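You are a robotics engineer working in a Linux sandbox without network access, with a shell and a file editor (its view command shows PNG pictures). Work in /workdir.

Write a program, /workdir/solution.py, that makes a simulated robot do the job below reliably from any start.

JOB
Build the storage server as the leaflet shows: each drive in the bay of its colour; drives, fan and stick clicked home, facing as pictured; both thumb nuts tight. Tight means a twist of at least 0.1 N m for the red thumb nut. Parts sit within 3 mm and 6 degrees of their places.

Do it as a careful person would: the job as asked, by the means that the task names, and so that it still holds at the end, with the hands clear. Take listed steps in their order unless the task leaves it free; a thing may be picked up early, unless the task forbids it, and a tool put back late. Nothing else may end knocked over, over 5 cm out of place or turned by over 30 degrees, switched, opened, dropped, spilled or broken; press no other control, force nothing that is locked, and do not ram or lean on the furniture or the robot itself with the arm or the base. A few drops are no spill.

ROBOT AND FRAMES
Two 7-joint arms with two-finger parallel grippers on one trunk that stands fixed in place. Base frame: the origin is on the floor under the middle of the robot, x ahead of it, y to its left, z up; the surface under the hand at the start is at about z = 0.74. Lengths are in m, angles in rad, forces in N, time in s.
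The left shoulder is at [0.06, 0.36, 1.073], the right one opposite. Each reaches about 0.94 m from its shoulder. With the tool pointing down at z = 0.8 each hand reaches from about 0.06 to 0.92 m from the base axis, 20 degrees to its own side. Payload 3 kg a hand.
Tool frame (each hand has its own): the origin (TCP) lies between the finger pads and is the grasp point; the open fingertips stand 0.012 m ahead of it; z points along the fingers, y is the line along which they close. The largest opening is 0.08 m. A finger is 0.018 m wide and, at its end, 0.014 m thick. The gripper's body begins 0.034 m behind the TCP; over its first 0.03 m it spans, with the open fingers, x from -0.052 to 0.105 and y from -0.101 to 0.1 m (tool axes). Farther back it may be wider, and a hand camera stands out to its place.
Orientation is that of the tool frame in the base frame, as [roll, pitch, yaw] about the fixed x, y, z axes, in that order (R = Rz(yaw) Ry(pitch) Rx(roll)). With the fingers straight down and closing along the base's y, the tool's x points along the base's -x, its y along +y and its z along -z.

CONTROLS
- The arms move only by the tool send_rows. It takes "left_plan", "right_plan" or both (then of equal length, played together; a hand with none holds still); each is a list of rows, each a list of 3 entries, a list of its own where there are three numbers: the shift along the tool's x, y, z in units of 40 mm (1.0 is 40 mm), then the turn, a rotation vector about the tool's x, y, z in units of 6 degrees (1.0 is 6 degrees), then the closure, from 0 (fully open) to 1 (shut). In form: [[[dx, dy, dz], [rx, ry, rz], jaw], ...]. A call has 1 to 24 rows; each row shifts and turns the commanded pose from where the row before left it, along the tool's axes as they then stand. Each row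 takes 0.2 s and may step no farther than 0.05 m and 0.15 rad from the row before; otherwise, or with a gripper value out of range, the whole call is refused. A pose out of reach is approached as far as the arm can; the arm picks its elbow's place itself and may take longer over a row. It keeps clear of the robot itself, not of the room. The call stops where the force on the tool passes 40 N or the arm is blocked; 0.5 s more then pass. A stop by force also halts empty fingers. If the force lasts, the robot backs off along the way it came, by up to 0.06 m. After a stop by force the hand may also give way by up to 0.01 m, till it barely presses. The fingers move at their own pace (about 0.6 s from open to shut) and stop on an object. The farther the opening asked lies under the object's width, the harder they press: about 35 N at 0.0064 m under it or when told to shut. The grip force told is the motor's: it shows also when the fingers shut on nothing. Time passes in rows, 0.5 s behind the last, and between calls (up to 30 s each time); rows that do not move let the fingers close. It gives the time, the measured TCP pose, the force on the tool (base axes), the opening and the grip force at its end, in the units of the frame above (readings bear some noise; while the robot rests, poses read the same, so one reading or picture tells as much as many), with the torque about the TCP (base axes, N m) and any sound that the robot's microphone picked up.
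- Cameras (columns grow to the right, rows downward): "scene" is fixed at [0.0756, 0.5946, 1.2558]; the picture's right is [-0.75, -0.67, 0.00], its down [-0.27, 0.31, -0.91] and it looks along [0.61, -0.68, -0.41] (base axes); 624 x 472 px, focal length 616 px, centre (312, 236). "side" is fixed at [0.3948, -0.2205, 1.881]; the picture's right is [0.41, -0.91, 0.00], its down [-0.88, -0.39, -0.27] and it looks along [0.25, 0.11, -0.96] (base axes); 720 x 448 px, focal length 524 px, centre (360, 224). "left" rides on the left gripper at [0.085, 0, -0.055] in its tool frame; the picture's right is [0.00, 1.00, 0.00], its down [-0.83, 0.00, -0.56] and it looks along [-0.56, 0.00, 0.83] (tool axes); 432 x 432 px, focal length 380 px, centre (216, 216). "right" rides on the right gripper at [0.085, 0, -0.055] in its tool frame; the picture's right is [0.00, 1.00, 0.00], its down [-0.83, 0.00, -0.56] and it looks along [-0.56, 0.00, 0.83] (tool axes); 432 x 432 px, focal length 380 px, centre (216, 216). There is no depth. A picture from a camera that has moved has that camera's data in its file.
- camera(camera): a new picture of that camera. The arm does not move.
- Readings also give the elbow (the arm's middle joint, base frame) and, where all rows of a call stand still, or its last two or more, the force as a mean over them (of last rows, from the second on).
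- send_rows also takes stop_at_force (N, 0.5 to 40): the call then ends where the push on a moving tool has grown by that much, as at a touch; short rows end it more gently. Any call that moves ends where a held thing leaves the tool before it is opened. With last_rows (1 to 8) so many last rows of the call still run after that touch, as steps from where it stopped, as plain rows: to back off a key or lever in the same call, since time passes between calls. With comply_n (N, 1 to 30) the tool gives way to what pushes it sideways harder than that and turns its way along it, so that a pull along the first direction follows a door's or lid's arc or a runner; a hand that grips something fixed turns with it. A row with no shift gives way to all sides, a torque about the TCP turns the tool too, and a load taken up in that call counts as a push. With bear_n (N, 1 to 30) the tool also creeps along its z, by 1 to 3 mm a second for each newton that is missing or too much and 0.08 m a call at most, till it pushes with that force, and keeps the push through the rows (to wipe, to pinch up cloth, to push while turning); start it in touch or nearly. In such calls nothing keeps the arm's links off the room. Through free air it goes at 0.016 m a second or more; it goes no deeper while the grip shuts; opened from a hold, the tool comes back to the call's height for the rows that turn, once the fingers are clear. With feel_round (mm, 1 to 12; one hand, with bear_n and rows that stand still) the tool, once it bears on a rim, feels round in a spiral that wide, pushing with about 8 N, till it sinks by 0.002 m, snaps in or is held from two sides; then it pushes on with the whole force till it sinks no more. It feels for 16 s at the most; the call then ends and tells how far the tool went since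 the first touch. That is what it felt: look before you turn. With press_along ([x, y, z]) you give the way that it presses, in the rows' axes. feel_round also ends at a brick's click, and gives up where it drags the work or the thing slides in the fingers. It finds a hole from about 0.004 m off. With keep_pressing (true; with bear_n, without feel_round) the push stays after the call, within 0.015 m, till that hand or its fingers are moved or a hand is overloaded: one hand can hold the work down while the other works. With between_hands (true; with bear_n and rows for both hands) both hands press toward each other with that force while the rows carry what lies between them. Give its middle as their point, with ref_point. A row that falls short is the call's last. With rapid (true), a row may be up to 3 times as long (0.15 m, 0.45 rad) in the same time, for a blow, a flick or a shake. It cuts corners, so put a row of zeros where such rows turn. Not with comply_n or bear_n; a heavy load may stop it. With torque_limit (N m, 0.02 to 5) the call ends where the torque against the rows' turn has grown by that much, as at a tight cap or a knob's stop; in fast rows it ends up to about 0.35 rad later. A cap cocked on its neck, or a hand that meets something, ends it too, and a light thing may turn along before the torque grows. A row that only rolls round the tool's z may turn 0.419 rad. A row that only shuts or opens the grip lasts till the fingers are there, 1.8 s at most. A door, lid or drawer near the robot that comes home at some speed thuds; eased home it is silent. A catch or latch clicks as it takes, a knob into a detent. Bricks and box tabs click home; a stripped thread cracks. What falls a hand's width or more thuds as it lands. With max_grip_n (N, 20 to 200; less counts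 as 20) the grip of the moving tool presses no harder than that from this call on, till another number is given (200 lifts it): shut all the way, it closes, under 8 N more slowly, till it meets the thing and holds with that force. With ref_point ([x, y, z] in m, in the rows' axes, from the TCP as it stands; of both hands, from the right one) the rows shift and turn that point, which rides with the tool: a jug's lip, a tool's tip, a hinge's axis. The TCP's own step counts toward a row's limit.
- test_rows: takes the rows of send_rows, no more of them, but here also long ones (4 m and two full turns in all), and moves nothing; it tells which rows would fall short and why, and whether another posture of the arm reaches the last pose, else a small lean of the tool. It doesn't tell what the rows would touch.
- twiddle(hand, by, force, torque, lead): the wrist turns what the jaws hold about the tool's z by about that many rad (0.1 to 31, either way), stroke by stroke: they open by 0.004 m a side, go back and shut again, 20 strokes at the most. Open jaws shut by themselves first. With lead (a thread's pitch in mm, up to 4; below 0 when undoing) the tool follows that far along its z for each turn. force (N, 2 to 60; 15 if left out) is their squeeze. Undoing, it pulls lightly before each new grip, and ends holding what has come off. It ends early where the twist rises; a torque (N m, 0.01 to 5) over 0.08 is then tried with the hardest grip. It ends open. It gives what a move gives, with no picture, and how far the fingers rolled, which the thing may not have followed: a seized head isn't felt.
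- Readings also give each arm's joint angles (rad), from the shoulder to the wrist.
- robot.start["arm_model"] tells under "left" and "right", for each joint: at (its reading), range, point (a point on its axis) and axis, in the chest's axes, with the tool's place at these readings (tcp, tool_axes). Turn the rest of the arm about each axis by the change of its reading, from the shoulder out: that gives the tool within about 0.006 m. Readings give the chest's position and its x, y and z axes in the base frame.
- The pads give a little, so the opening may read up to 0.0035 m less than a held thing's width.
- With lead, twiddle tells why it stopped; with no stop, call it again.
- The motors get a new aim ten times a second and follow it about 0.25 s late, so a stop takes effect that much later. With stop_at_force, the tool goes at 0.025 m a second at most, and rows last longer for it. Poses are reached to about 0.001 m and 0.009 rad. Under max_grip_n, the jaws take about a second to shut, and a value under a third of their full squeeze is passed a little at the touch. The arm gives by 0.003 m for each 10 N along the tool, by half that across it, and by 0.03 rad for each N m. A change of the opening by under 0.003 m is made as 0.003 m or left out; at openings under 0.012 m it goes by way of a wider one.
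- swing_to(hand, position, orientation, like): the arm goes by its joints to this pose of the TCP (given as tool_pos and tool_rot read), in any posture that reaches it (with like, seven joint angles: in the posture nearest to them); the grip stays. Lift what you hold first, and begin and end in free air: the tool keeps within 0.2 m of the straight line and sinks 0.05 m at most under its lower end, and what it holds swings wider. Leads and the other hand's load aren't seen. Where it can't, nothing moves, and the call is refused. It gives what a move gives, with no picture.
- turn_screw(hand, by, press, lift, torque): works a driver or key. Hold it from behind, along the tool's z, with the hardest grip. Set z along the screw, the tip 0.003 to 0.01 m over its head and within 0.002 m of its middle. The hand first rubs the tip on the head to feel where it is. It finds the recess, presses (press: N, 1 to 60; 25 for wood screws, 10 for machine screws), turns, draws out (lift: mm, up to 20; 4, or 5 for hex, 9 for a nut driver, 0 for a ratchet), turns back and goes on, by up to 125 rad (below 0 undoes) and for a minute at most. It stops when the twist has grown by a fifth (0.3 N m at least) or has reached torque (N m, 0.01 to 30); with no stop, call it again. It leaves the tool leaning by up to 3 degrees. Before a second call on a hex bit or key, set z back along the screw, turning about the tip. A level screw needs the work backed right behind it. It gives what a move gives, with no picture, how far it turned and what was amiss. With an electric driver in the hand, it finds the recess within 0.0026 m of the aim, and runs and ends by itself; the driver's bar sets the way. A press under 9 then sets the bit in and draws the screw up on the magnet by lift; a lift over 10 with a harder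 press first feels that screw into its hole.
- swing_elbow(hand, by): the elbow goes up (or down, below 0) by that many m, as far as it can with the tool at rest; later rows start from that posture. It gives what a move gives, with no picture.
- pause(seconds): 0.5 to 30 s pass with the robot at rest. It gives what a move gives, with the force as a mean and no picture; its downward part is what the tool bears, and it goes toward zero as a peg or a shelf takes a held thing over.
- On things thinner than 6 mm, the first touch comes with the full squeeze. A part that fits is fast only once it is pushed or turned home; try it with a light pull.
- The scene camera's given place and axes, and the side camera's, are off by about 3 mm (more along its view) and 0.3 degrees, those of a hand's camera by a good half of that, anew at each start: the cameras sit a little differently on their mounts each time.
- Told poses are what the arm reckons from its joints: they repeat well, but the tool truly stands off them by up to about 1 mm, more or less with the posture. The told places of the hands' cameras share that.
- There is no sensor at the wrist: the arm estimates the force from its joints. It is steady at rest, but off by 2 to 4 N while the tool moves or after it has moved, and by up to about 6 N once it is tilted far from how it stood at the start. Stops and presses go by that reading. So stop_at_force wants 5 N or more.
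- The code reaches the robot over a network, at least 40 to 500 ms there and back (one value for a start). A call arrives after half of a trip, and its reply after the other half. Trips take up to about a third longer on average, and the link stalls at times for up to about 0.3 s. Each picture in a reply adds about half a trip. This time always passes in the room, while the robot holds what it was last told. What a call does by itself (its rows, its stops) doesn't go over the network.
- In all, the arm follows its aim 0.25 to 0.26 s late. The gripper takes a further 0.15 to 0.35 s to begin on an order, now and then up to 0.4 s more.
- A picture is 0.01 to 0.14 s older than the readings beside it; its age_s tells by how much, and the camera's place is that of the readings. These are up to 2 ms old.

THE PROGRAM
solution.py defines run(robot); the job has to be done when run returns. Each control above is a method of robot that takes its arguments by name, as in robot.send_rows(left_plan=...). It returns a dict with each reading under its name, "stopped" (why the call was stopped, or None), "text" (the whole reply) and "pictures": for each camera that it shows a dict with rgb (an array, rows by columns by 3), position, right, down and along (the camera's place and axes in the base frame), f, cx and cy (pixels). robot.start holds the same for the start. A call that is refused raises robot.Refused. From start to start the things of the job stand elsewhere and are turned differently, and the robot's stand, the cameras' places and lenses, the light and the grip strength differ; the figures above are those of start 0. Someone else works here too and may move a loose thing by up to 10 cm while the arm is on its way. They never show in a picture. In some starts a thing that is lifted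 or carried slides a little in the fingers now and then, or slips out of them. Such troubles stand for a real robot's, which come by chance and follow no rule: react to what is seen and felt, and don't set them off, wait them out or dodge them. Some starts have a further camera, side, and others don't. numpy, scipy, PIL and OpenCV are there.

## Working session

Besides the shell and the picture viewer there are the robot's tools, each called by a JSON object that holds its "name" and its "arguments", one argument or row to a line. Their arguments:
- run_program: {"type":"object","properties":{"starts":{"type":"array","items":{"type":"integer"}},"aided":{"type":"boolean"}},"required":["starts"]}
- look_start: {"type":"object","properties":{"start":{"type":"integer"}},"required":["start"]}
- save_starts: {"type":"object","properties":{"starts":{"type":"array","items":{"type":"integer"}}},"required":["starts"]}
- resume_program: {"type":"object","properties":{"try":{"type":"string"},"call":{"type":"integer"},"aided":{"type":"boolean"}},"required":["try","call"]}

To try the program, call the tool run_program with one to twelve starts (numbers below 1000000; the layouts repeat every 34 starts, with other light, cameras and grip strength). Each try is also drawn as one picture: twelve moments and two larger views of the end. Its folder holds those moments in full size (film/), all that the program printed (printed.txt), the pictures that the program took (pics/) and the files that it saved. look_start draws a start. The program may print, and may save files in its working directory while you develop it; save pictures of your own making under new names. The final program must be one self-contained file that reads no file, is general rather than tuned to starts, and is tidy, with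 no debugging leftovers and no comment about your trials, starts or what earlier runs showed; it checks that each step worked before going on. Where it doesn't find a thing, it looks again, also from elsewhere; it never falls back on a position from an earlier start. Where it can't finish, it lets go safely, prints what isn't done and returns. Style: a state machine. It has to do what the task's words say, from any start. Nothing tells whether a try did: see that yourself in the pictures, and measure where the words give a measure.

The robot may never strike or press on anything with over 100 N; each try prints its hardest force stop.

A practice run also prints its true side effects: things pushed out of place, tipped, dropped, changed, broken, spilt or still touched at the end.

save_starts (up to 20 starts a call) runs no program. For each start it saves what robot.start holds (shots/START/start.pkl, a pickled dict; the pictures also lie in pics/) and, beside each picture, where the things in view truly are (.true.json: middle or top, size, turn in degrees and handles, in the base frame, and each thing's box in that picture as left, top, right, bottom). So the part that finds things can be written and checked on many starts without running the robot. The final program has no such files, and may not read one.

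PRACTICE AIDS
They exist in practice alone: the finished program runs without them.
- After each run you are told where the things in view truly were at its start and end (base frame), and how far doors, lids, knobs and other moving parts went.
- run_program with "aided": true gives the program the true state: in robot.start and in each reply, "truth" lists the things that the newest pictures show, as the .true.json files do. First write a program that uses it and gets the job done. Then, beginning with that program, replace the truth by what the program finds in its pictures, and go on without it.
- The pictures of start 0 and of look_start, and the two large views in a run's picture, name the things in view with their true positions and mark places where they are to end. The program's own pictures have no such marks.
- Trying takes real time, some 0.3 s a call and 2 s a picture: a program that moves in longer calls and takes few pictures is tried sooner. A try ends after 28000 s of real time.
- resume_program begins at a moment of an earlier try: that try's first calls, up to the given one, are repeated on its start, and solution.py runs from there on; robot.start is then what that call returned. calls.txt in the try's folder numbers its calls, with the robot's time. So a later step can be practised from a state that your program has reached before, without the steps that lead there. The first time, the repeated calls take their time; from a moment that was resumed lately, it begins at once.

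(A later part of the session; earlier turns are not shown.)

```bash
cd /workdir && cat src/g_job.py
```

```text
# ---------------------------------------------------------------- the job

class State(enum.Enum):
    (SURVEY, CHOOSE, SLIDE, DRAG, PICK, HAND_OVER, CARRY, SET_DOWN, INSERT, REGRIP,
     PRESS, TAMP, SCREW, CHECK, RECOVER, FINISH, DONE) = range(17)


class Step:
    """A place in the chassis, the things that may go there, and how they are made fast.

    The hand lets go short of the place where it would touch a neighbour. Over that goal lies the mouth of a slot
    that the thing is tucked into, and the thing may stand proud by so much before it is made fast. All are in mm."""

    def __init__(self, things, position, fastening, proud, any_way=False, short=0.0, mouth=0.0):
        self.things, self.seat, self.fastening, self.any_way = things, shift(*np.multiply(position, MM)), fastening, any_way
        self.proud, self.short, self.mouth = proud * MM, short * MM, mouth * MM
        self.felt, self.done, self.misses, self.pushes = False, False, 0, 0

    def fits(self, grip):
        """A nut is screwed on with the hand along its axis."""
        return self.fastening is not State.SCREW or grip.straight


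def leaflet_steps(world):
    lid_top = POST_TOP + LID_THICKNESS
    return [*(Step([drive], (x, 0, DECK), State.PRESS, 18) for drive, x in zip(world.drives, BAYS.values())),
            Step([world.fan], (FAN_X, 0, DECK), State.PRESS, 0, short=12, mouth=4),
            Step([world.filter], (FILTER_X, 0, DECK), State.TAMP, 12, mouth=18),
            *(Step(world.panels, (0, y, DECK), State.TAMP, 10, mouth=16) for y in (GROOVE_Y, -GROOVE_Y)),
            Step([world.lid], (0, 0, POST_TOP), None, 3, any_way=True),
            *(Step(world.nuts, (x, 0, lid_top), State.SCREW, 6.6, any_way=True) for x in (POST_X, -POST_X)),
            Step([world.stick], (*PORT, DECK), State.PRESS, 5)]


def station(x, y, lean, yaw=0):
    """The tool's pose from which its camera looks down on the bench."""
    return shift(x, y, BENCH_Z + 0.56) @ turn(z=yaw * DEG) @ turn(y=-lean * DEG) @ frame(rotation=[[0, -1, 0], [-1, 0, 0], [0, 0, -1]]) @ inverse(CAMERA)


STATIONS = [[station(0.57, 0.3, 10), station(0.57, 0.04, 10), station(0.57, -0.2, 10), station(0.6, -0.42, 10, -15)],
            [station(0.78, -0.48, 0, -15), station(0.78, -0.25, 0), station(0.78, 0.0, 0), station(0.78, 0.27, 0)]]
NUT_TORQUE, NUT_PITCH = 0.2, 0.8
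PATIENCE = 80
REPEAT_COST = 0.4


def moved(before, after):
    distance, angle = apart(before, after)
    return distance > 12 * MM or angle > 12 * DEG


class Build:
    """The state machine. Each state's method does its part and returns the next state."""

    def __init__(self, robot):
        self.link = Link(robot)
        self.world = World(self.link)
        self.planner = Planner(self.world)
        self.steps = leaflet_steps(self.world)
        self.step = self.thing = self.plan = self.tool = None
        self.aligned = False
        self.keep_out = Boxes()
        self.effort = self.surveys = 0

    def run(self):
        state = State.SURVEY
        while state is not State.DONE:
            self.effort += 1
            if self.effort > 2 * PATIENCE:
                state = State.FINISH
            try:
                state = getattr(self, state.name.lower())()
            except Trouble as trouble:
                print(f"{state.name}: {trouble}")
                self.effort += 5
                state = State.RECOVER

    # ------------------------------------------------------------ moves

    def travel(self, arm, goal):
        if arm.wandered > (1.2 if self.world.load(arm) else 0.6):
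            self.park(arm)
        self.go(arm, goal)

    def go(self, arm, goal):
        if sum(apart(arm.pose, goal)) > 5 * MM:
            stopped = arm.follow(self.planner.route(arm, goal))
            if stopped or moved(arm.pose, goal):
                raise Trouble(f"the {arm.side} hand did not arrive: {stopped}")

    def skim(self, arm, poses):
        """Follows a way close over the things. From where it leads down, a touch stops the hand."""
        summit = len(poses) - int(np.argmax([round(pose[2, 3], 4) for pose in poses[::-1]]))
        stopped = arm.follow(poses[:summit]) or arm.follow(poses[summit:], stop_at_force=12)
        self.feel_load(arm)
        if stopped:
            raise Trouble(f"the {arm.side} hand did not get through: {stopped}")

    def park(self, arm):
        goal = shift(0.45, -0.5 * arm.chain.sign, BENCH_Z + 0.38) @ DOWN
        if moved(arm.pose, goal):
            self.go(arm, goal)
        if arm.wandered > 0.3:
            arm.straighten()

    def rise(self, arm):
        """Lifts the hand straight up over the things, gently at first."""
        top = above(arm.pose, self.planner.riding(arm))
        if top[2, 3] > arm.pose[2, 3] + 5 * MM:
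            clear = raised(arm.pose, min(0.04, top[2, 3] - arm.pose[2, 3]))
            stopped = arm.follow(arm.chain.between(arm.pose, clear, 0.006) + arm.chain.between(clear, top, 0.02))
            self.feel_load(arm)
            if stopped and stopped != OUT_OF_REACH:
                raise Trouble(f"the {arm.side} hand could not rise: {stopped}")

    def descend(self, arm, goal, force=8, step=0.012):
        """Goes over the goal and down to it, stopping at a touch. Returns the height that is left."""
        over = raised(goal, arm.pose[2, 3] - goal[2, 3])
        arm.follow(arm.chain.between(arm.pose, over, 0.012) + [over] + arm.chain.between(over, goal, step), stop_at_force=force)
        self.feel_load(arm)
        return arm.pose[2, 3] - goal[2, 3]

    def come_down(self, arm, goal, force=8):
        if self.descend(arm, goal, force) > 3 * MM:
            raise Trouble(f"the {arm.side} hand met something on its way down")

    def feel_load(self, arm):
        load = self.world.load(arm)
        if load and arm.empty:
            raise Trouble(f"the {load.name} slipped out")

    def reach_for(self, thing, arm, grip):
        """Brings the open hand down round the thing and shuts it. Returns False if the thing had moved."""
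        world, planned = self.world, thing.pose
        grip.cost += REPEAT_COST
        self.park(world.other(arm))
        obstacles = world.solids(thing, world.bench, world.rack)
        openings = [min(grip.width + spare * MM, FULL_OPENING) for spare in (20, 12)]
        arm.opening = next((opening for opening in openings if opening > grip.release and not grip.roll
                            and arm.hand(opening).at(planned @ grip.approach).gap(obstacles) > 4 * MM), grip.release)
        self.travel(arm, above(planned @ grip.approach, arm.hand()))
        for lift in (0.04, 0.0):
            view = world.picture(arm)
            if view.frames(view.project((thing.pose @ grip.pose)[:3, 3])[0], 30):
                if not world.locate(thing, [view]) or moved(planned, thing.pose):
                    self.rise(arm)
                    return False
            if grip.snug and not lift:
                self.straddle(thing, arm, thing.pose @ grip.pose)
            else:
                self.come_down(arm, raised(thing.pose @ grip.approach, lift), 10)
        self.take(thing, arm, grip)
        return True

    def straddle(self, thing, arm, tool):
        """Gets the jaws round a thing as wide as their opening.

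        With the hand rolled a little, one finger feels the thing's top. The other, beside it, shoves it into line."""
        up = max(np.r_[thing.pose[:3, :3].T, -thing.pose[:3, :3].T], key=lambda axis: axis[2])
        obstacles = self.world.solids(thing, self.world.bench)
        side = max((1, -1), key=lambda side: thing.solid.at(shift(*0.004 * up - 0.012 * side * tool[:3, 1])).gap(obstacles))
        across = side * tool[:3, 1]
        tip = min(place(tool, [(x, side * FULL_OPENING / 2, FINGERTIP) for x in (-9 * MM, 9 * MM)]), key=lambda point: point @ up)
        depth = ((thing.solid.corners() - tip) @ up).max() / MM

        def pose(out, under, roll=1.5):
            return shift(*tip + (out * across + (depth - under) * up) * MM) @ turn(*roll * DEG * np.cross(up, across)) @ shift(*-tip) @ tool

        def under():
            return depth - (place(arm.pose @ inverse(tool), tip) - tip) @ up / MM

        self.come_down(arm, pose(2.5, -4))
        self.descend(arm, pose(2.5, 7), 5, 1 * MM)
        touch = under()
        for start, end in ((2.5, -4), (-4, -6), (-6, -8), (-8, -10)):
            arm.creep([pose(start, touch - 1), pose(end, touch - 1), pose(end - 0.5, touch + 1), pose(end - 0.5, depth, 0)], 34)
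            if under() > touch + min(4, 0.45 * depth):
                return
        raise Trouble(f"the jaws did not get round the {thing.name}")

    def tuck(self, thing, goal, step):
        """Lowers a long thing into its slot. The far corner goes in first and finds the slot's end, then the rest swings down."""
        arm, tool, mouth = thing.carrier, inverse(thing.local), step.mouth
        half = thing.shape.solid.half[0] * [1, 1, 0]
        corner = -np.sign(tool[:3, 3]) * half * (half == half.max())
        along, across = unit(corner), unit(np.cross(UP, corner))
        tilt = 6 * MM / half.max()

        def pose(inside, height, tilt, aside=0):
            return goal @ shift(*corner + (aside * across - inside * along) * MM + height * UP) @ turn(*tilt * across) @ shift(*-corner) @ tool

        slack = 1.5 * (step.misses % 3)
        sway, beyond = 0.012 * half.max() / MM + slack / 3, 0.03 * half.max() / MM + slack
        path = [pose(4 + slack, mouth + under * MM, tilt, side * sway) for under, side in ((3, 0), (0, 0), (-1.5, 1), (-3, -1), (-5, 1), (-9, 0))]
        arm.creep(path + [pose(-beyond, mouth - 9 * MM, tilt), pose(-beyond, max(mouth - 10 * MM, 0), 0)], 20)

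    def take(self, thing, arm, grip):
        arm.set_opening(max(grip.width - 8 * MM, 0))
        if not -min(4 * MM, 0.6 * grip.width) < arm.gap - grip.width < 2.5 * MM + 0.012 * abs(grip.roll):
            arm.set_opening(min(max(arm.gap, grip.width) + 10 * MM, FULL_OPENING))
            raise Trouble(f"the {arm.side} hand missed the {thing.name}")
        arm.width = grip.width
        miss = (inverse(arm.pose) @ thing.pose @ grip.approach)[:3, 3] * [1, 0, 1]
        askew = thing.fallen and not thing.small and not square(thing.pose)
        thing.play = np.array([2.5 * MM, 2 * MM, 3 * DEG] if askew else [1.2 * MM, 0.1 * MM, 0.4 * DEG + min(thing.shape.lean, DEG)])
        thing.carrier, thing.local = arm, shift(*miss) @ inverse(grip.pose)

    def let_go(self, arm):
        thing = self.world.load(arm)
        thing.put(thing.pose)
        arm.set_opening(loose(arm.width))

    def over_top(self, thing, arm, grip, height):
        """Brings the shut fingertips this high over the thing's top."""
        self.park(self.world.other(arm))
        arm.opening = 0.0
        self.travel(arm, above(thing.pose @ grip.pose, arm.hand()))
        self.descend(arm, raised(thing.pose @ grip.pose, height))

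    def over_seated(self, thing):
        """Gets ready to press on a thing in the chassis. Returns the arm and its pose in touch with the seated thing."""
        self.step.pushes += 1
        holds = self.planner.holds(thing, raised(thing.pose, 2 * MM), self.planner.every_hold(thing.presses))
        if not holds:
            raise Trouble(f"no way to press the {thing.name}")
        _, arm, grip = holds[0]
        self.over_top(thing, arm, grip, self.step.short + 6 * MM)
        return arm, thing.pose @ grip.pose

    def seat(self, thing):
        """Takes the thing to be in the place of this step, whichever way round it was put there."""
        seats = [self.world.chassis.pose @ self.step.seat @ spin for spin in thing.alike]
        thing.put(min(seats, key=lambda seat: sum(apart(seat, thing.pose))), self.world.chassis)

    def arrange(self, thing, step):
        """Plans how the thing gets to the step's place or, with no step, out of the way. Returns the state that begins it."""
        planner, arm = self.planner, thing.carrier
        self.thing, self.step = thing, step
        goals = [thing.origin] if self.effort > PATIENCE else []
        if step:
            spins = thing.alike if step.any_way or thing.fallen and thing is self.world.stick else thing.alike[:1]
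            goals = [raised(self.world.chassis.pose @ step.seat @ spin, step.short) for spin in spins]

        def carry(starts):
            return planner.carry(thing, starts, goals, step and step.fits, self.keep_out)

        self.plan = carry([held(thing)] if arm else planner.grasps(thing))
        if self.plan:
            return State.PICK if not arm else State.HAND_OVER if self.plan.second else State.CARRY
        if arm:
            raise Trouble(f"no way to move the {thing.name}")
        self.plan = planner.haul(thing, carry)
        return State.DRAG

    # ------------------------------------------------------------ states

    def survey(self):
        """Looks over the bench, and again from other places while something is missing."""
        world, views = self.world, []
        aside = (0, 0.05, -0.05)[self.surveys % 3]
        self.surveys += 1
        for stations in STATIONS:
            for pose in stations:
                arm = world.arms[int(pose[1, 3] < -0.1)]
                self.park(world.other(arm))
                arm.opening = 0.05 if arm.camera_offset is None else FULL_OPENING
                self.travel(arm, shift(0, aside, -abs(aside)) @ pose)
                views.append(world.picture(arm))
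            missing = [thing.name for thing in world.things if thing.lost and not world.locate(thing, views)]
            if not missing:
                return State.CHOOSE
        raise Trouble(f"not found: {', '.join(missing)}")

    def choose(self):
        """Decides what is to be moved next."""
        world, planner = self.world, self.planner
        if any(map(world.load, world.arms)):
            return self.arrange(self.thing, self.step if self.effort <= PATIENCE else None)
        if self.effort > PATIENCE:
            return State.FINISH
        if any(thing.lost for thing in world.things):
            return State.SURVEY
        distance, angle = apart(world.chassis.pose, planner.stand())
        if not self.aligned and distance < 15 * MM and angle < 5 * DEG:
            self.aligned, self.effort = True, 0
        if not self.aligned:
            self.plan, blockers, swept = planner.slide_path()
            self.keep_out = Boxes.joined([SERVER.at(planner.stand()), swept])
            return self.arrange(blockers[0], None) if blockers else State.SLIDE
        self.keep_out = SERVER.at(world.chassis.pose)
        for nut in () if world.lid.carrier else planner.stranded(self.keep_out):
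            with contextlib.suppress(Trouble):
                return self.arrange(nut, None)
        steps = [step for step in self.steps if not step.done]
        if not steps:
            return State.FINISH
        for step in sorted((step for step in steps if step.things[0] in world.drives), key=lambda step: not step.things[0].fallen):
            with contextlib.suppress(Trouble):
                return self.arrange(step.things[0], step)
        step = steps[0]
        seat = world.chassis.pose @ step.seat
        return self.arrange(min((thing for thing in step.things if thing.carrier is None), key=lambda thing: apart(thing.pose, seat)[0]), step)

    def drag(self):
        """Slides a thing that can't be gripped where it lies to a better place, under the shut fingertips."""
        (_, arm, grip), way = self.plan
        self.over_top(self.thing, arm, grip, 6 * MM)
        self.descend(arm, raised(arm.pose, -0.014), 6, 1.5 * MM)
        pressing = raised(arm.pose, -3 * MM)
        arm.follow([pressing, *arm.chain.between(pressing, shift(*way) @ pressing, 5 * MM)], stop_at_force=25)
        self.rise(arm)
        self.world.locate(self.thing, [self.world.picture(arm)])
        return State.CHOOSE

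    def slide(self):
        """Slides the chassis toward its stand, holding it by a bay and taking some of its weight."""
        chassis = self.world.chassis
        (_, arm, grip), poses = self.planner.slide_hold(self.plan)
        if self.reach_for(chassis, arm, grip):
            steps = [inverse(a @ grip.pose) @ b @ grip.pose for a, b in zip(poses, poses[1:])]
            stopped = arm.follow(list(itertools.accumulate(steps, np.matmul, initial=raised(arm.pose, 4 * MM))))
            self.let_go(arm)
            self.rise(arm)
            self.world.locate(chassis, [self.world.picture(arm)])
            if stopped:
                raise Trouble(f"the chassis stuck: {stopped}")
        return State.CHOOSE

    def pick(self):
        """Takes the thing and tries it with a light pull. One that holds fast in its place has clicked or is on its thread."""
        thing, step, (_, arm, grip) = self.thing, self.step, self.plan.first
        if not self.reach_for(thing, arm, grip):
            return State.CHOOSE
        thing.origin, start = thing.pose, arm.pose
        in_place = step and step.fastening in (State.PRESS, State.SCREW) and apart(thing.pose, self.world.chassis.pose @ step.seat)[0] < 6 * MM
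        fast = arm.creep([raised(start, LIFT)], 9 if in_place else 25)
        self.feel_load(arm)
        if thing.fallen and thing in self.world.panels:
            return self.missed()
        if not fast:
            return State.HAND_OVER if self.plan.second else State.CARRY
        self.descend(arm, start)
        if in_place and step.fastening is State.SCREW:
            return State.SCREW
        self.let_go(arm)
        self.rise(arm)
        if not in_place:
            raise Trouble(f"the {thing.name} is stuck")
        step.felt = True
        self.seat(thing)
        return State.CHECK

    def hand_over(self):
        world, thing = self.world, self.thing
        giver, (_, taker, grip) = thing.carrier, self.plan.second
        self.rise(giver)
        self.travel(giver, self.plan.meeting @ inverse(thing.local))
        world.gauge(thing, [world.picture(giver)])
        taker.opening = min(grip.width + 12 * MM, FULL_OPENING)
        self.travel(taker, thing.pose @ grip.pose @ shift(z=-0.06))
        view = world.picture(taker)
        seen, _ = fit(thing.shape, thing.pose, [view], Boxes(), thing.shape.middle(thing.pose), [2 * MM] * 3 + [1 * DEG] * 3)
        if taker.follow(taker.chain.between(taker.pose, seen @ grip.pose @ shift(z=-0.04), 0.012)
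                        + [seen @ grip.pose @ shift(z=z) for z in np.linspace(-0.04, 0, 5)], stop_at_force=8):
            raise Trouble("the hands met at the handover")
        thing.put(seen, giver)
        self.take(thing, taker, grip)
        giver.set_opening(loose(giver.width))
        giver.follow([giver.pose @ shift(z=-back) for back in np.r_[np.arange(0.003, 0.025, 0.003), 0.04, 0.06, 0.08]])
        self.feel_load(taker)
        world.gauge(thing, [world.picture(taker)])
        self.park(giver)
        return State.CHOOSE

    def carry(self):
        """Brings the thing just over its goal and measures both. Small things, which would roll away if they fell, go low."""
        world, thing, step = self.world, self.thing, self.plan.final and self.step
        arm, chassis, goal = thing.carrier, world.chassis, self.plan.goal
        seat, planned, entry = inverse(chassis.pose) @ goal, goal @ inverse(thing.local), self.planner.entry(thing, goal)
        self.park(world.other(arm))
        low = thing.small and lowest(thing.solid) < SAFE_Z - 0.01 and self.planner.low_route(arm, raised(planned, max(entry, LIFT)))
        if low:
            self.skim(arm, low + [raised(planned, entry)])
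        else:
            self.rise(arm)
            self.travel(arm, above(planned, self.planner.riding(arm)))
        for near in (True,) if low else (False, True):
            views = [world.picture(arm)]
            self.feel_load(arm)
            world.gauge(thing, views)
            if step and thing is not world.lid:
                world.refine(chassis, views)
                goal = chassis.pose @ seat
            self.tool = goal @ inverse(thing.local)
            if moved(planned, self.tool):
                self.rise(arm)
                return State.CHOOSE
            if not near and self.descend(arm, raised(self.tool, entry)) > 3 * MM:
                return self.missed()
        return State.INSERT if step else State.SET_DOWN

    def missed(self):
        """The held thing met something too early."""
        if self.step:
            self.step.misses += 1
            if self.thing in self.world.panels:
                return State.REGRIP
        raise Trouble(f"the {self.thing.name} did not reach its place")

    def set_down(self):
        arm = self.thing.carrier
        self.descend(arm, raised(self.tool, -3 * MM), 9, 2 * MM)
        self.let_go(arm)
        self.rise(arm)
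        self.world.locate(self.thing, [self.world.picture(arm)])
        return State.CHOOSE

    def insert(self):
        """Lowers the thing into its place, feeling for the opening if it has to."""
        thing, step, arm, tool = self.thing, self.step, self.thing.carrier, self.tool
        self.link.clicked, step.pushes = False, 0
        if step.mouth:
            self.tuck(thing, tool @ thing.local, step)
        left = self.descend(arm, raised(tool, -3 * MM), 9, 2 * MM) - 3 * MM
        if left > step.proud and not step.mouth:
            arm.send([np.eye(4)] * 2, bear_n=8, feel_round=5, press_along=(-UP @ arm.pose[:3, :3]).tolist())
            self.feel_load(arm)
            left = arm.pose[2, 3] - tool[2, 3]
        if left > step.proud:
            return self.missed()
        if step.fastening is State.SCREW:
            return State.SCREW
        if step.fastening is State.PRESS and not step.short and not self.link.clicked:
            self.descend(arm, raised(tool, -10 * MM), 34, 1 * MM)
        step.felt = self.link.clicked if step.fastening is State.PRESS else step.fastening is None
        self.let_go(arm)
        self.seat(thing)
        self.rise(arm)
        return State.CHECK if step.felt else step.fastening

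    def regrip(self):
        """Stands a panel, which may have slid in the fingers unseen, on the deck beside its groove and takes it anew."""
        thing, arm, grip = self.thing, self.thing.carrier, self.plan.first.grip
        self.effort += 5
        self.rise(arm)
        stand = self.plan.goal @ shift(y=9 * MM * np.sign(self.step.seat[1, 3]))
        self.descend(arm, raised(stand @ grip.pose, 0.03))
        self.descend(arm, raised(stand @ grip.pose, -4 * MM), 14, 2 * MM)
        self.let_go(arm)
        thing.put(stand)
        self.descend(arm, stand @ grip.pose)
        self.take(thing, arm, grip)
        self.rise(arm)
        return State.CHOOSE

    def press(self):
        """Presses the thing down with the shut fingertips, ever more firmly, until it snaps home."""
        arm, goal = self.over_seated(self.thing)
        for force, pace in ((34, 1 * MM), (40, 2 * MM)):
            if not self.link.clicked:
                self.descend(arm, raised(goal, -16 * MM), force, pace)
        self.step.felt = self.link.clicked
        self.rise(arm)
        return State.CHECK

    def tamp(self):
        """Presses lightly on the thing's top and feels that it is where it should be."""
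        arm, goal = self.over_seated(self.thing)
        self.step.felt = abs(self.descend(arm, raised(goal, -6 * MM), 14, 1.5 * MM) - 6 * MM) < 2.5 * MM
        self.rise(arm)
        return State.CHECK

    def screw(self):
        """Runs the nut down its stud until the twist rises."""
        arm = self.thing.carrier
        self.seat(self.thing)
        arm.exact, arm.opening = None, 0.03
        for _ in range(6):
            why = self.link.call("twiddle", hand=arm.side, by=20, force=15, torque=NUT_TORQUE, lead=NUT_PITCH)["text"].partition("stopped:")[2]
            if why:
                break
        self.step.felt = "torque asked" in why
        self.rise(arm)
        return State.CHECK

    def check(self):
        """The step is done if the thing was felt to go home and isn't seen elsewhere. Else it is pressed again, or counts as loose."""
        world, thing, step = self.world, self.thing, self.step
        seat, arm = thing.pose, min(world.arms, key=lambda arm: apart(arm.pose, thing.pose)[0])
        thing.fallen, thing.origin = not step.felt, seat
        seen = thing not in world.panels and world.locate(thing, [world.picture(arm)])
        in_place = not seen or apart(seat, thing.pose)[0] < step.short + 9 * MM and thing.pose[2, 2] > np.cos(7 * DEG)
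        if in_place and (step.felt or step.fastening in (State.PRESS, State.TAMP) and step.pushes < 2):
            thing.put(seat, world.chassis)
            if not step.felt:
                return step.fastening
            step.done, self.effort = True, 0
            return State.CHOOSE
        thing.carrier, thing.local, step.felt = None, thing.pose, False
        raise Trouble(f"the {thing.name} is not home")

    def recover(self):
        """Frees the hands. A thing that slipped out has to be found again."""
        world = self.world
        for arm in world.arms:
            load = world.load(arm)
            if load and (arm.empty or load is world.chassis):
                self.let_go(arm)
                load.lost, load.fallen = True, load is not world.chassis
            self.rise(arm)
        return State.CHECK if self.step and not self.step.done and self.thing.carrier is world.chassis else State.CHOOSE

    def finish(self):
        """Sets down whatever is still held, clears the hands and tells what is left undone."""
        for arm in self.world.arms:
            with contextlib.suppress(Trouble):
                if self.world.load(arm):
                    self.descend(arm, raised(arm.pose, BENCH_Z - lowest(self.planner.riding(arm).at(arm.pose))))
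                    self.let_go(arm)
                self.rise(arm)
                self.park(arm)
        undone = [step.things[0].name for step in self.steps if not step.done]
        print(f"Not done: {', '.join(undone)}" if undone else "The server is built.")
        return State.DONE


def run(robot):
    Build(robot).run()
```

```bash
cd /workdir && cat src/f_plan.py
```

```text
# ---------------------------------------------------------------- planning

SAFE_Z = BENCH_Z + 0.175
LIFT = 12 * MM
Hold = namedtuple("Hold", "cost arm grip")
Route = namedtuple("Route", "cost top corners")
Carry = namedtuple("Carry", "cost first second meeting goal final", defaults=[False])


def above(pose, boxes, height=SAFE_Z):
    """The pose, lifted until the boxes that ride with it are above this height."""
    return raised(pose, max(height - lowest(boxes.at(pose)), 0))


def joining(arm, corners):
    """Poses that lead the arm from corner to corner."""
    return [pose for a, b in zip(corners, corners[1:]) if max(apart(a, b)) > 1e-4 for pose in arm.chain.between(a, b, 0.03)]


def held(thing):
    """The hold that a hand has on the thing."""
    return Hold(0.0, thing.carrier, Grip(inverse(thing.local), thing.carrier.width))


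def cheapest(choices):
    return sorted(choices, key=lambda choice: choice.cost)


class Planner:
    """Chooses hands, grips, places and paths that are in reach and touch nothing."""

    def __init__(self, world):
        self.world = world
        self.meetings = {}

    def riding(self, arm):
        """Boxes round the hand and its load, in the tool frame."""
        load = self.world.load(arm)
        return Boxes.joined([arm.hand(), *([load.shape.solid.at(load.local)] if load else [])])

    def room(self, arm, poses):
        """The least gap that the arm leaves on its way through these poses; below 0 if it can't go there."""
        joints, strain = arm.chain.solve(poses)
        if not np.isfinite(strain).all():
            return -1.0
        world, riding = self.world, self.riding(arm)
        obstacles = Boxes.joined([world.solids(world.load(arm)), world.other(arm).body()])
        return min(Boxes.joined([riding.at(pose), links]).gap(obstacles) for pose, links in zip(poses, arm.chain.links(joints)))

    def route(self, arm, goal):
        """Poses that lead to the goal over the tops of the things."""
        riding, routes = self.riding(arm), []
        for height, pull in ((0, 0), (0.04, 0), (0.04, 0.08), (0.12, 0.08), (0.12, 0.2)):
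            ends = [above(end, riding, SAFE_Z + height) for end in (arm.pose, goal)]
            ends = [shift(*pull * unit((arm.chain.points[0] - end[:3, 3]) * [1, 1, 0])) @ end for end in ends]
            poses = joining(arm, [arm.pose, *ends, goal])
            routes.append((self.room(arm, poses or [goal]), poses))
            if routes[-1][0] > 15 * MM:
                break
        gap, poses = max(routes, key=lambda route: route[0])
        if gap < 3 * MM:
            raise Trouble(f"the {arm.side} hand has no free way")
        return poses

    def low_routes(self, thing, hold, start, goal):
        """Ways for the tool that are no higher than the things on them demand: straight, or at last along the bench. The lowest first."""
        chain, obstacles, routes = hold.arm.chain, self.world.solids(thing), []
        riding = Boxes.joined([hold.arm.hand(hold.grip.width), thing.shape.solid.at(inverse(hold.grip.pose))])

        def climb(line, height):
            for pose in line:
                while height < SAFE_Z + 0.1 and riding.at(raised(pose, height)).gap(obstacles) < 5 * MM:
                    height += 4 * MM
                yield height

        along = self.world.bench.pose[:3, 0]
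        for part in (0, 0.5, 0.75, 1, 1.3):
            via = shift(*part * along * (along @ (start - goal)[:3, 3])) @ goal
            line = [raised(pose, -pose[2, 3]) for pose in (start, *chain.between(start, via, 0.015), *chain.between(via, goal, 0.015))]
            heights = np.minimum(list(climb(line, start[2, 3]))[1:], list(climb(line[::-1], goal[2, 3]))[:0:-1])
            corners = [raised(end, height) for *ends, height in zip(line, line[1:], heights) for end in ends]
            routes.append(Route((heights - heights.min() + 3 * MM).sum(), heights.max(), [start, *corners, goal]))
        return cheapest(routes)

    def low_route(self, arm, goal):
        """The poses of the lowest way to the goal that the loaded arm can take, if there is one."""
        load = self.world.load(arm)
        routes = (joining(arm, route.corners) for route in self.low_routes(load, held(load), arm.pose, goal))
        return next((poses for poses in routes if poses and self.room(arm, poses) > 2 * MM), None)

    def climb(self, thing, carry):
        """How much higher than the least lift the thing has to go on this carry."""
        start, goal = (raised(pose @ carry.first.grip.pose, LIFT) for pose in (thing.pose, carry.goal))
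        return self.low_routes(thing, carry.first, start, goal)[0].top - goal[2, 3]

    def holds(self, thing, pose, holds, keep_out=Boxes(), gone=()):
        """Those holds that work on the thing at this pose, coming from above, with their costs added."""
        obstacles, usable = Boxes.joined([self.world.solids(thing, *gone), keep_out]), []
        for arm in self.world.arms:
            own = [hold for hold in holds if hold.arm is arm and (pose @ hold.grip.approach)[2, 2] < -0.6]
            if not own:
                continue
            tools = [pose @ hold.grip.approach for hold in own]
            over = SAFE_Z - lowest(thing.shape.solid.at(pose))
            joints, strains = arm.chain.solve(tools + [raised(tool, over) for tool in tools])
            wrists = arm.chain.wrist_gaps(joints[:len(own)], obstacles)
            for hold, tool, wrist, strain in zip(own, tools, wrists, strains.reshape(2, -1).max(0) + 4 * np.exp(-wrists / 0.012)):
                if np.isfinite(strain) and wrist > 0:
                    hand = arm.hand(hold.grip.release).at(tool)
                    gap = Boxes.joined(hand.at(shift(z=z)) for z in (0, 0.02, 0.045, 0.07, 0.1, 0.13)).gap(obstacles)
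                    if gap > (-1.5 if thing.fallen else 0.5) * MM:
                        usable.append(hold._replace(cost=hold.cost + strain + np.exp(-gap / (4 * MM)) + 3 * max(-tool[2, 0], 0)))
        return cheapest(usable)

    def every_hold(self, grips):
        return [Hold(grip.cost, arm, grip) for arm in self.world.arms for grip in grips]

    def grasps(self, thing, pose=None, keep_out=Boxes()):
        """The holds by which the thing can be taken where it is, or at this pose."""
        return self.holds(thing, thing.pose if pose is None else pose, self.every_hold(thing.grips + thing.rescues * thing.fallen), keep_out)

    def meeting(self, thing, giver, taker):
        """A pose of the thing in the air at which one hand can take it from the other, if there is one."""
        a, b = giver.grip.pose, taker.grip.pose
        if a[:3, 2] @ b[:3, 2] > 0.7:
            return None
        taking = Boxes.joined(taker.arm.hand(taker.grip.width + 12 * MM).at(b @ shift(z=-back)) for back in (0, 0.03, 0.06))
        if taking.gap(giver.arm.hand(giver.grip.release).at(a)) < 4 * MM:
            return None
        down, across = unit(a[:3, 2] + b[:3, 2]), unit(a[:3, 2] - b[:3, 2]) * giver.arm.chain.sign
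        level = frame(rotation=[np.cross(down, across), across, -down]) @ shift(*-(a[:3, 3] + b[:3, 3]) / 2)
        poses = [shift(x, 0, SAFE_Z + 0.13) @ turn(z=yaw * DEG) @ turn(y=pitch * DEG) @ level
                 for x in (0.5, 0.6) for yaw in (0, 25, -25) for pitch in (0, -20, 20)]
        (joints_a, strain_a), (joints_b, strain_b) = (hold.arm.chain.solve([pose @ hold.grip.pose for pose in poses]) for hold in (giver, taker))
        strain = strain_a + strain_b + 4 * np.maximum(0.6 - np.minimum(joints_a, joints_b)[:, 5], 0)
        best = np.argmin(strain)
        if strain[best] < 1.5:
            if giver.arm.chain.links(joints_a[[best]])[0].gap(taker.arm.chain.links(joints_b[[best]])[0]) > 0.03:
                return poses[best]
        return None

    def ends(self, thing, goals, holds, fits=None):
        """Those holds that work at one of the goals, each with its goal."""
        holds = [hold for hold in holds if not hold.grip.snug and not hold.grip.roll and (fits is None or fits(hold.grip))]
        return [(hold, goal) for goal in goals for hold in self.holds(thing, goal, holds)]

    def handover(self, thing, givers, ends):
        """The cheapest carry from one of the givers to one of the ends by way of the other hand."""
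        pairs = [Carry(giver.cost + taker.cost + 1, giver, taker, None, goal)
                 for giver in givers for taker, goal in ends if giver.arm is not taker.arm]
        for carry in cheapest(pairs):
            key = carry.first.arm, carry.first.grip, carry.second.grip
            if key not in self.meetings:
                self.meetings[key] = self.meeting(thing, carry.first, carry.second)
            if self.meetings[key] is not None:
                return carry._replace(meeting=self.meetings[key])
        return None

    def direct(self, thing, starts, goals, fits=None):
        """The cheapest carry from one of these holds to one of the goals in the same grip."""
        aligned = {Grip(start.grip.pose, start.grip.width): start for start in starts}
        ends = self.ends(thing, goals, [start._replace(grip=grip) for grip, start in aligned.items()], fits)
        carries = [Carry(hold.cost + 0.3 * apart(thing.pose, goal)[1], aligned[hold.grip], None, None, goal) for hold, goal in ends]
        return next(iter(cheapest(carries)), None)

    def carry(self, thing, starts, goals, fits, keep_out):
        """The best way to a goal, or else to a free place on the bench from which the thing can go on. None if there is none."""
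        every = self.every_hold(thing.grips)
        if all(start.grip.snug for start in starts):
            return self.unwedging(thing, starts, every)
        starts = [start for start in starts if not start.grip.snug]
        ends = self.ends(thing, goals, every, fits)

        def finish(holds):
            return self.direct(thing, holds, goals, fits) or self.handover(thing, holds, ends)

        carry = goals and finish(starts)
        if carry:
            return carry._replace(final=True)
        if thing in self.world.nuts:
            upright = any(start.grip.pose[2, 2] < -0.75 for start in starts) or thing.pose[2, 2] > 0.9
            return (self.parking if upright else self.righting)(thing, starts, keep_out)
        stances = [[thing.upright], [thing.upright @ spin for spin in thing.alike if spin[2, 2] < 0.5]] if thing.stands else []
        if thing.fallen and thing in self.world.drives:
            stances.append(thing.rests[1:])
        for rests, passed in itertools.product(stances, (False, True)):
            carries = []
            for spot in itertools.islice(self.free_spots(thing, keep_out), 24):
                for yaw, rest in itertools.product(FACING + np.arange(4) * np.pi / 2, rests):
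                    pose = shift(*spot[:2]) @ turn(z=yaw) @ rest
                    there = self.handover(thing, starts, self.ends(thing, [pose], every)) if passed else self.direct(thing, starts, [pose])
                    onward = there and self.grasps(thing, pose, keep_out.grown(0.02))
                    onward = onward and (finish(onward) if goals else onward[0])
                    if onward:
                        carries.append(there._replace(cost=there.cost + onward.cost))
                if len(carries) > 5:
                    break
            if carries:
                return cheapest(carries)[0]
        return None

    def parking(self, nut, starts, keep_out):
        """Carries an upright nut, low if it can, to a place from which it can be taken straight up when its turn comes."""
        every, carries, best = self.every_hold(nut.grips), {}, None
        straight = [hold for hold in every if hold.grip.straight]
        for index, spot in enumerate(itertools.islice(self.free_spots(nut, keep_out), 30)):
            pose = shift(*spot[:2]) @ nut.upright
            onward = self.holds(nut, pose, straight, keep_out.grown(0.02), self.world.before_nuts)
            for end, start in itertools.product(self.holds(nut, pose, every) if onward else (), starts):
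                if end.arm is start.arm and np.abs(end.grip.pose[2, :3] - start.grip.pose[2, :3]).max() < 0.1:
                    goal = pose @ turn(z=heading(end.grip.pose @ inverse(start.grip.pose)))
                    way = np.linalg.norm(spot - nut.pose[:3, 3]) + 0.3 * abs(wrapped(heading(goal) - heading(nut.pose)))
                    kind = index, end.arm, round(end.grip.pose[2, 0], 1)
                    carry = Carry(start.cost + end.cost + onward[0].cost + 2 * way, start, None, None, goal)
                    carries[kind] = cheapest([carry, carries.get(kind, carry)])[0]
            if len(carries) > 120:
                break
        for carry in cheapest(carries.values()):
            if best is None or carry.cost < best.cost:
                carry = carry._replace(cost=carry.cost + 100 * self.climb(nut, carry))
                best = cheapest([carry, best or carry])[0]
        return best

    def righting(self, nut, starts, keep_out):
        """Sets a fallen nut down with the hand leaning the other way, so that it tips upright or, from its head, onto its side."""
        trials = [(start, turn(y=tilt * DEG) @ DOWN @ inverse(start.grip.pose)) for start in starts for tilt in (-27, -15, 0, 27, 45, 51)]
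        spots = list(itertools.islice(self.free_spots(nut, keep_out), 5))
        for start, pose in sorted(trials, key=lambda trial: 0.01 * trial[0].cost - trial[1][2, 2]):
            hand = start.arm.hand(start.grip.release).at(pose @ start.grip.pose)
            height = BENCH_Z - min(lowest(nut.shape.solid.at(pose)), lowest(hand) - MM)
            for spot in spots if pose[2, 2] > 0.85 or abs(pose[2, 2]) < 0.4 else ():
                carry = self.direct(nut, [start], [shift(*spot[:2], height) @ turn(z=yaw * DEG) @ pose for yaw in range(0, 360, 30)])
                if carry:
                    return carry
        return None

    def unwedging(self, thing, starts, holds):
        """A snug grip can't let go by itself: the other hand takes the thing out of it with a deep grip, best from its top."""
        deep = [hold._replace(cost=hold.cost + hold.grip.pose[2, 2]) for hold in holds
                if not hold.grip.snug and thing.shape.solid.distance([hold.grip.pose[:3, 3]])[0] == 0]
        return self.handover(thing, starts, [(hold, None) for hold in deep])

    def haul(self, thing, workable):
        """A hold with the shut fingertips on the thing's top, and the shortest free shift to where it can be taken."""
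        world, solid = self.world, thing.solid
        obstacles = world.solids(thing, world.bench)
        top = inverse(thing.pose) @ shift(*thing.shape.middle(thing.pose)[:2, 3], solid.corners()[..., 2].max())
        tips = [Grip(top @ turn(z=yaw * DEG) @ turn(y=tilt * DEG) @ DOWN @ shift(z=-FINGERTIP - 9 * MM * np.tan(tilt * DEG)), 0, tilt / 40)
                for yaw in range(0, 360, 30) for tilt in (0, 12, 22, 32)]
        tips = self.holds(thing, thing.pose, self.every_hold(tips)) if solid.gap(obstacles) > -3 * MM else []
        for distance, angle in itertools.product(np.arange(0.04, 0.25, 0.04), np.arange(0, 360, 30) * DEG) if tips else ():
            way = distance * np.array([np.cos(angle), np.sin(angle), 0])
            goal = shift(*way) @ thing.pose
            swept = Boxes.joined(solid.at(shift(*way * part)) for part in np.linspace(0.2, 1, 9))
            if swept.gap(obstacles) > min(solid.gap(obstacles) - MM, 8 * MM) and world.bench.solid.distance(solid.at(shift(*way)).corners().reshape(-1, 3) * [1, 1, 0] + 0.72 * UP).max() == 0:
                holds = self.holds(thing, goal, self.holds(thing, shift(*way / 2) @ thing.pose, tips))
                if holds and workable(self.grasps(thing, goal)):
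                    return holds[0], way
        raise Trouble(f"no way to take the {thing.name}")

    def stranded(self, server):
        """The loose nuts that no hand could well reach past the finished server."""
        return [nut for nut in self.world.nuts if nut.carrier is None
                and not self.holds(nut, nut.pose, self.every_hold(nut.grips), server.grown(0.02), self.world.before_nuts)]

    def free_spots(self, thing, keep_out):
        """Places on the bench with room round them, the near and roomy ones first."""
        world = self.world
        rests = thing.rests if thing.fallen else [thing.upright]
        radius = max(np.linalg.norm(thing.shape.solid.at(rest).corners()[..., :2], axis=2).max() for rest in rests)
        margin = min(radius, 0.03)
        width = BENCH_HALF_WIDTH * MM - radius - 0.03
        grid = itertools.product(np.arange(-width, width, 0.02), np.arange(radius + margin, 0.36, 0.02), [2 * MM])
        spots = place(world.bench.pose, list(grid))
        room = Boxes.joined([world.solids(thing, world.bench), keep_out.grown(0.02)]).distance(spots) - radius
        spots, room = spots[room > margin / 2], room[room > margin / 2]
        way = np.linalg.norm(spots - thing.pose[:3, 3], axis=1)
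        spots = spots[np.argsort(way - 4 * np.minimum(room, 2 * margin) + 2 * np.maximum(spots[:, 0] - 0.72, 0))]
        while len(spots):
            yield spots[0]
            spots = spots[np.linalg.norm(spots - spots[0], axis=1) > 0.06]

    def stand(self):
        """Where the chassis is worked on: facing the robot, at the bench's near edge, midway between the racks."""
        world = self.world
        ends = np.sort([[pick(place(inverse(world.bench.pose), rack.solid.corners())[..., 0]) for pick in (np.min, np.max)]
                        for rack in (world.rack, world.panel_rack)], axis=None)
        return world.bench.pose @ shift(ends[1:3].mean(), 0.105)

    def slide_paths(self):
        """Ways to slide the chassis to its stand, as poses."""
        start, stand = self.world.chassis.pose, self.stand()
        a, b = np.r_[start[:2, 3], heading(start)], np.r_[stand[:2, 3], 0]
        short = wrapped(heading(stand) - a[2])
        for angle in [short] + [short - np.sign(short) * 2 * np.pi] * int(abs(short) > 2.5):
            b[2] = a[2] + angle
            spots = [a[:2]] + [b[:2] + (x, y) for x in (0, 0.03, 0.06, 0.09) for y in (0, -0.015, 0.015)]
            for corners in [[a, b]] + [[a, np.r_[spot, a[2]], np.r_[spot, b[2]], b] for spot in spots]:
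                steps = [step for p, q in zip(corners, corners[1:])
                         for step in np.linspace(p, q, int(np.linalg.norm((q - p) * [1, 1, 0.15]) / 0.008) + 2)[1:]]
                yield [start] + [shift(x, y, start[2, 3]) @ turn(z=yaw) for x, y, yaw in steps]

    def slide_path(self):
        """The way with the least in it: its poses, the loose things to move aside, and the room it sweeps."""
        world, ways = self.world, []
        for poses in self.slide_paths():
            swept = Boxes.joined(CHASSIS_BASE.at(pose) for pose in poses)
            blockers, cost = [], 0.002 * len(poses)
            for thing in world.known([world.bench, world.chassis]):
                gap = swept.gap(thing.solid)
                crowded = thing in (world.fan, *world.nuts) and CHASSIS_BASE.at(poses[-1]).gap(thing.solid) < 0.025
                if thing.carrier is None and (crowded or gap < min(8 * MM, CHASSIS_BASE.at(poses[0]).gap(thing.solid) - 2 * MM)):
                    blockers.append(thing)
                    cost += 1 if thing in world.nuts else 3 if thing in (world.fan, world.lid) else 100
                cost += 0.2 * np.exp(-max(gap, 0) / 0.01)
            ways.append((cost, poses, blockers, swept))
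        cost, *way = min(ways, key=lambda way: way[0])
        if cost > 100:
            raise Trouble("the chassis has no free way to its stand")
        return way

    def slide_hold(self, poses):
        """The hold that takes the chassis farthest along its way, and the poses that far."""
        chassis, tries = self.world.chassis, []
        obstacles = self.world.solids(chassis)
        for hold in self.holds(chassis, poses[0], self.every_hold(chassis.grips)):
            chain, hand = hold.arm.chain, hold.arm.hand(FULL_OPENING)
            tools = [pose @ hold.grip.pose for pose in poses]
            strain = chain.solve(tools)[1]
            strain[1:][np.abs(np.diff([chain.split(tool)[5] for tool in tools])) > 1] = np.inf
            count = len(list(itertools.takewhile(lambda k: strain[k] < 1.6 and hand.at(tools[k]).gap(obstacles) > 4 * MM, range(len(tools)))))
            if count > 1:
                tries.append((-min(count, 8) if hold.grip.width < 0.01 else -count, hold.cost + strain[:count].max(), hold))
        if not tries:
            raise Trouble("the chassis is out of reach")
        count, _, hold = min(tries, key=lambda entry: (entry[2].grip.width < 0.01, *entry[:2]))
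        return hold, poses[:-count]

    def entry(self, thing, goal):
        """How far over the goal the thing is still clear of everything."""
        obstacles = self.world.solids(thing)
        lifts = np.arange(0, 0.18, 2 * MM)
        return next((lift for lift in lifts if thing.shape.solid.at(raised(goal, lift)).gap(obstacles) > 4 * MM), lifts[-1])
```

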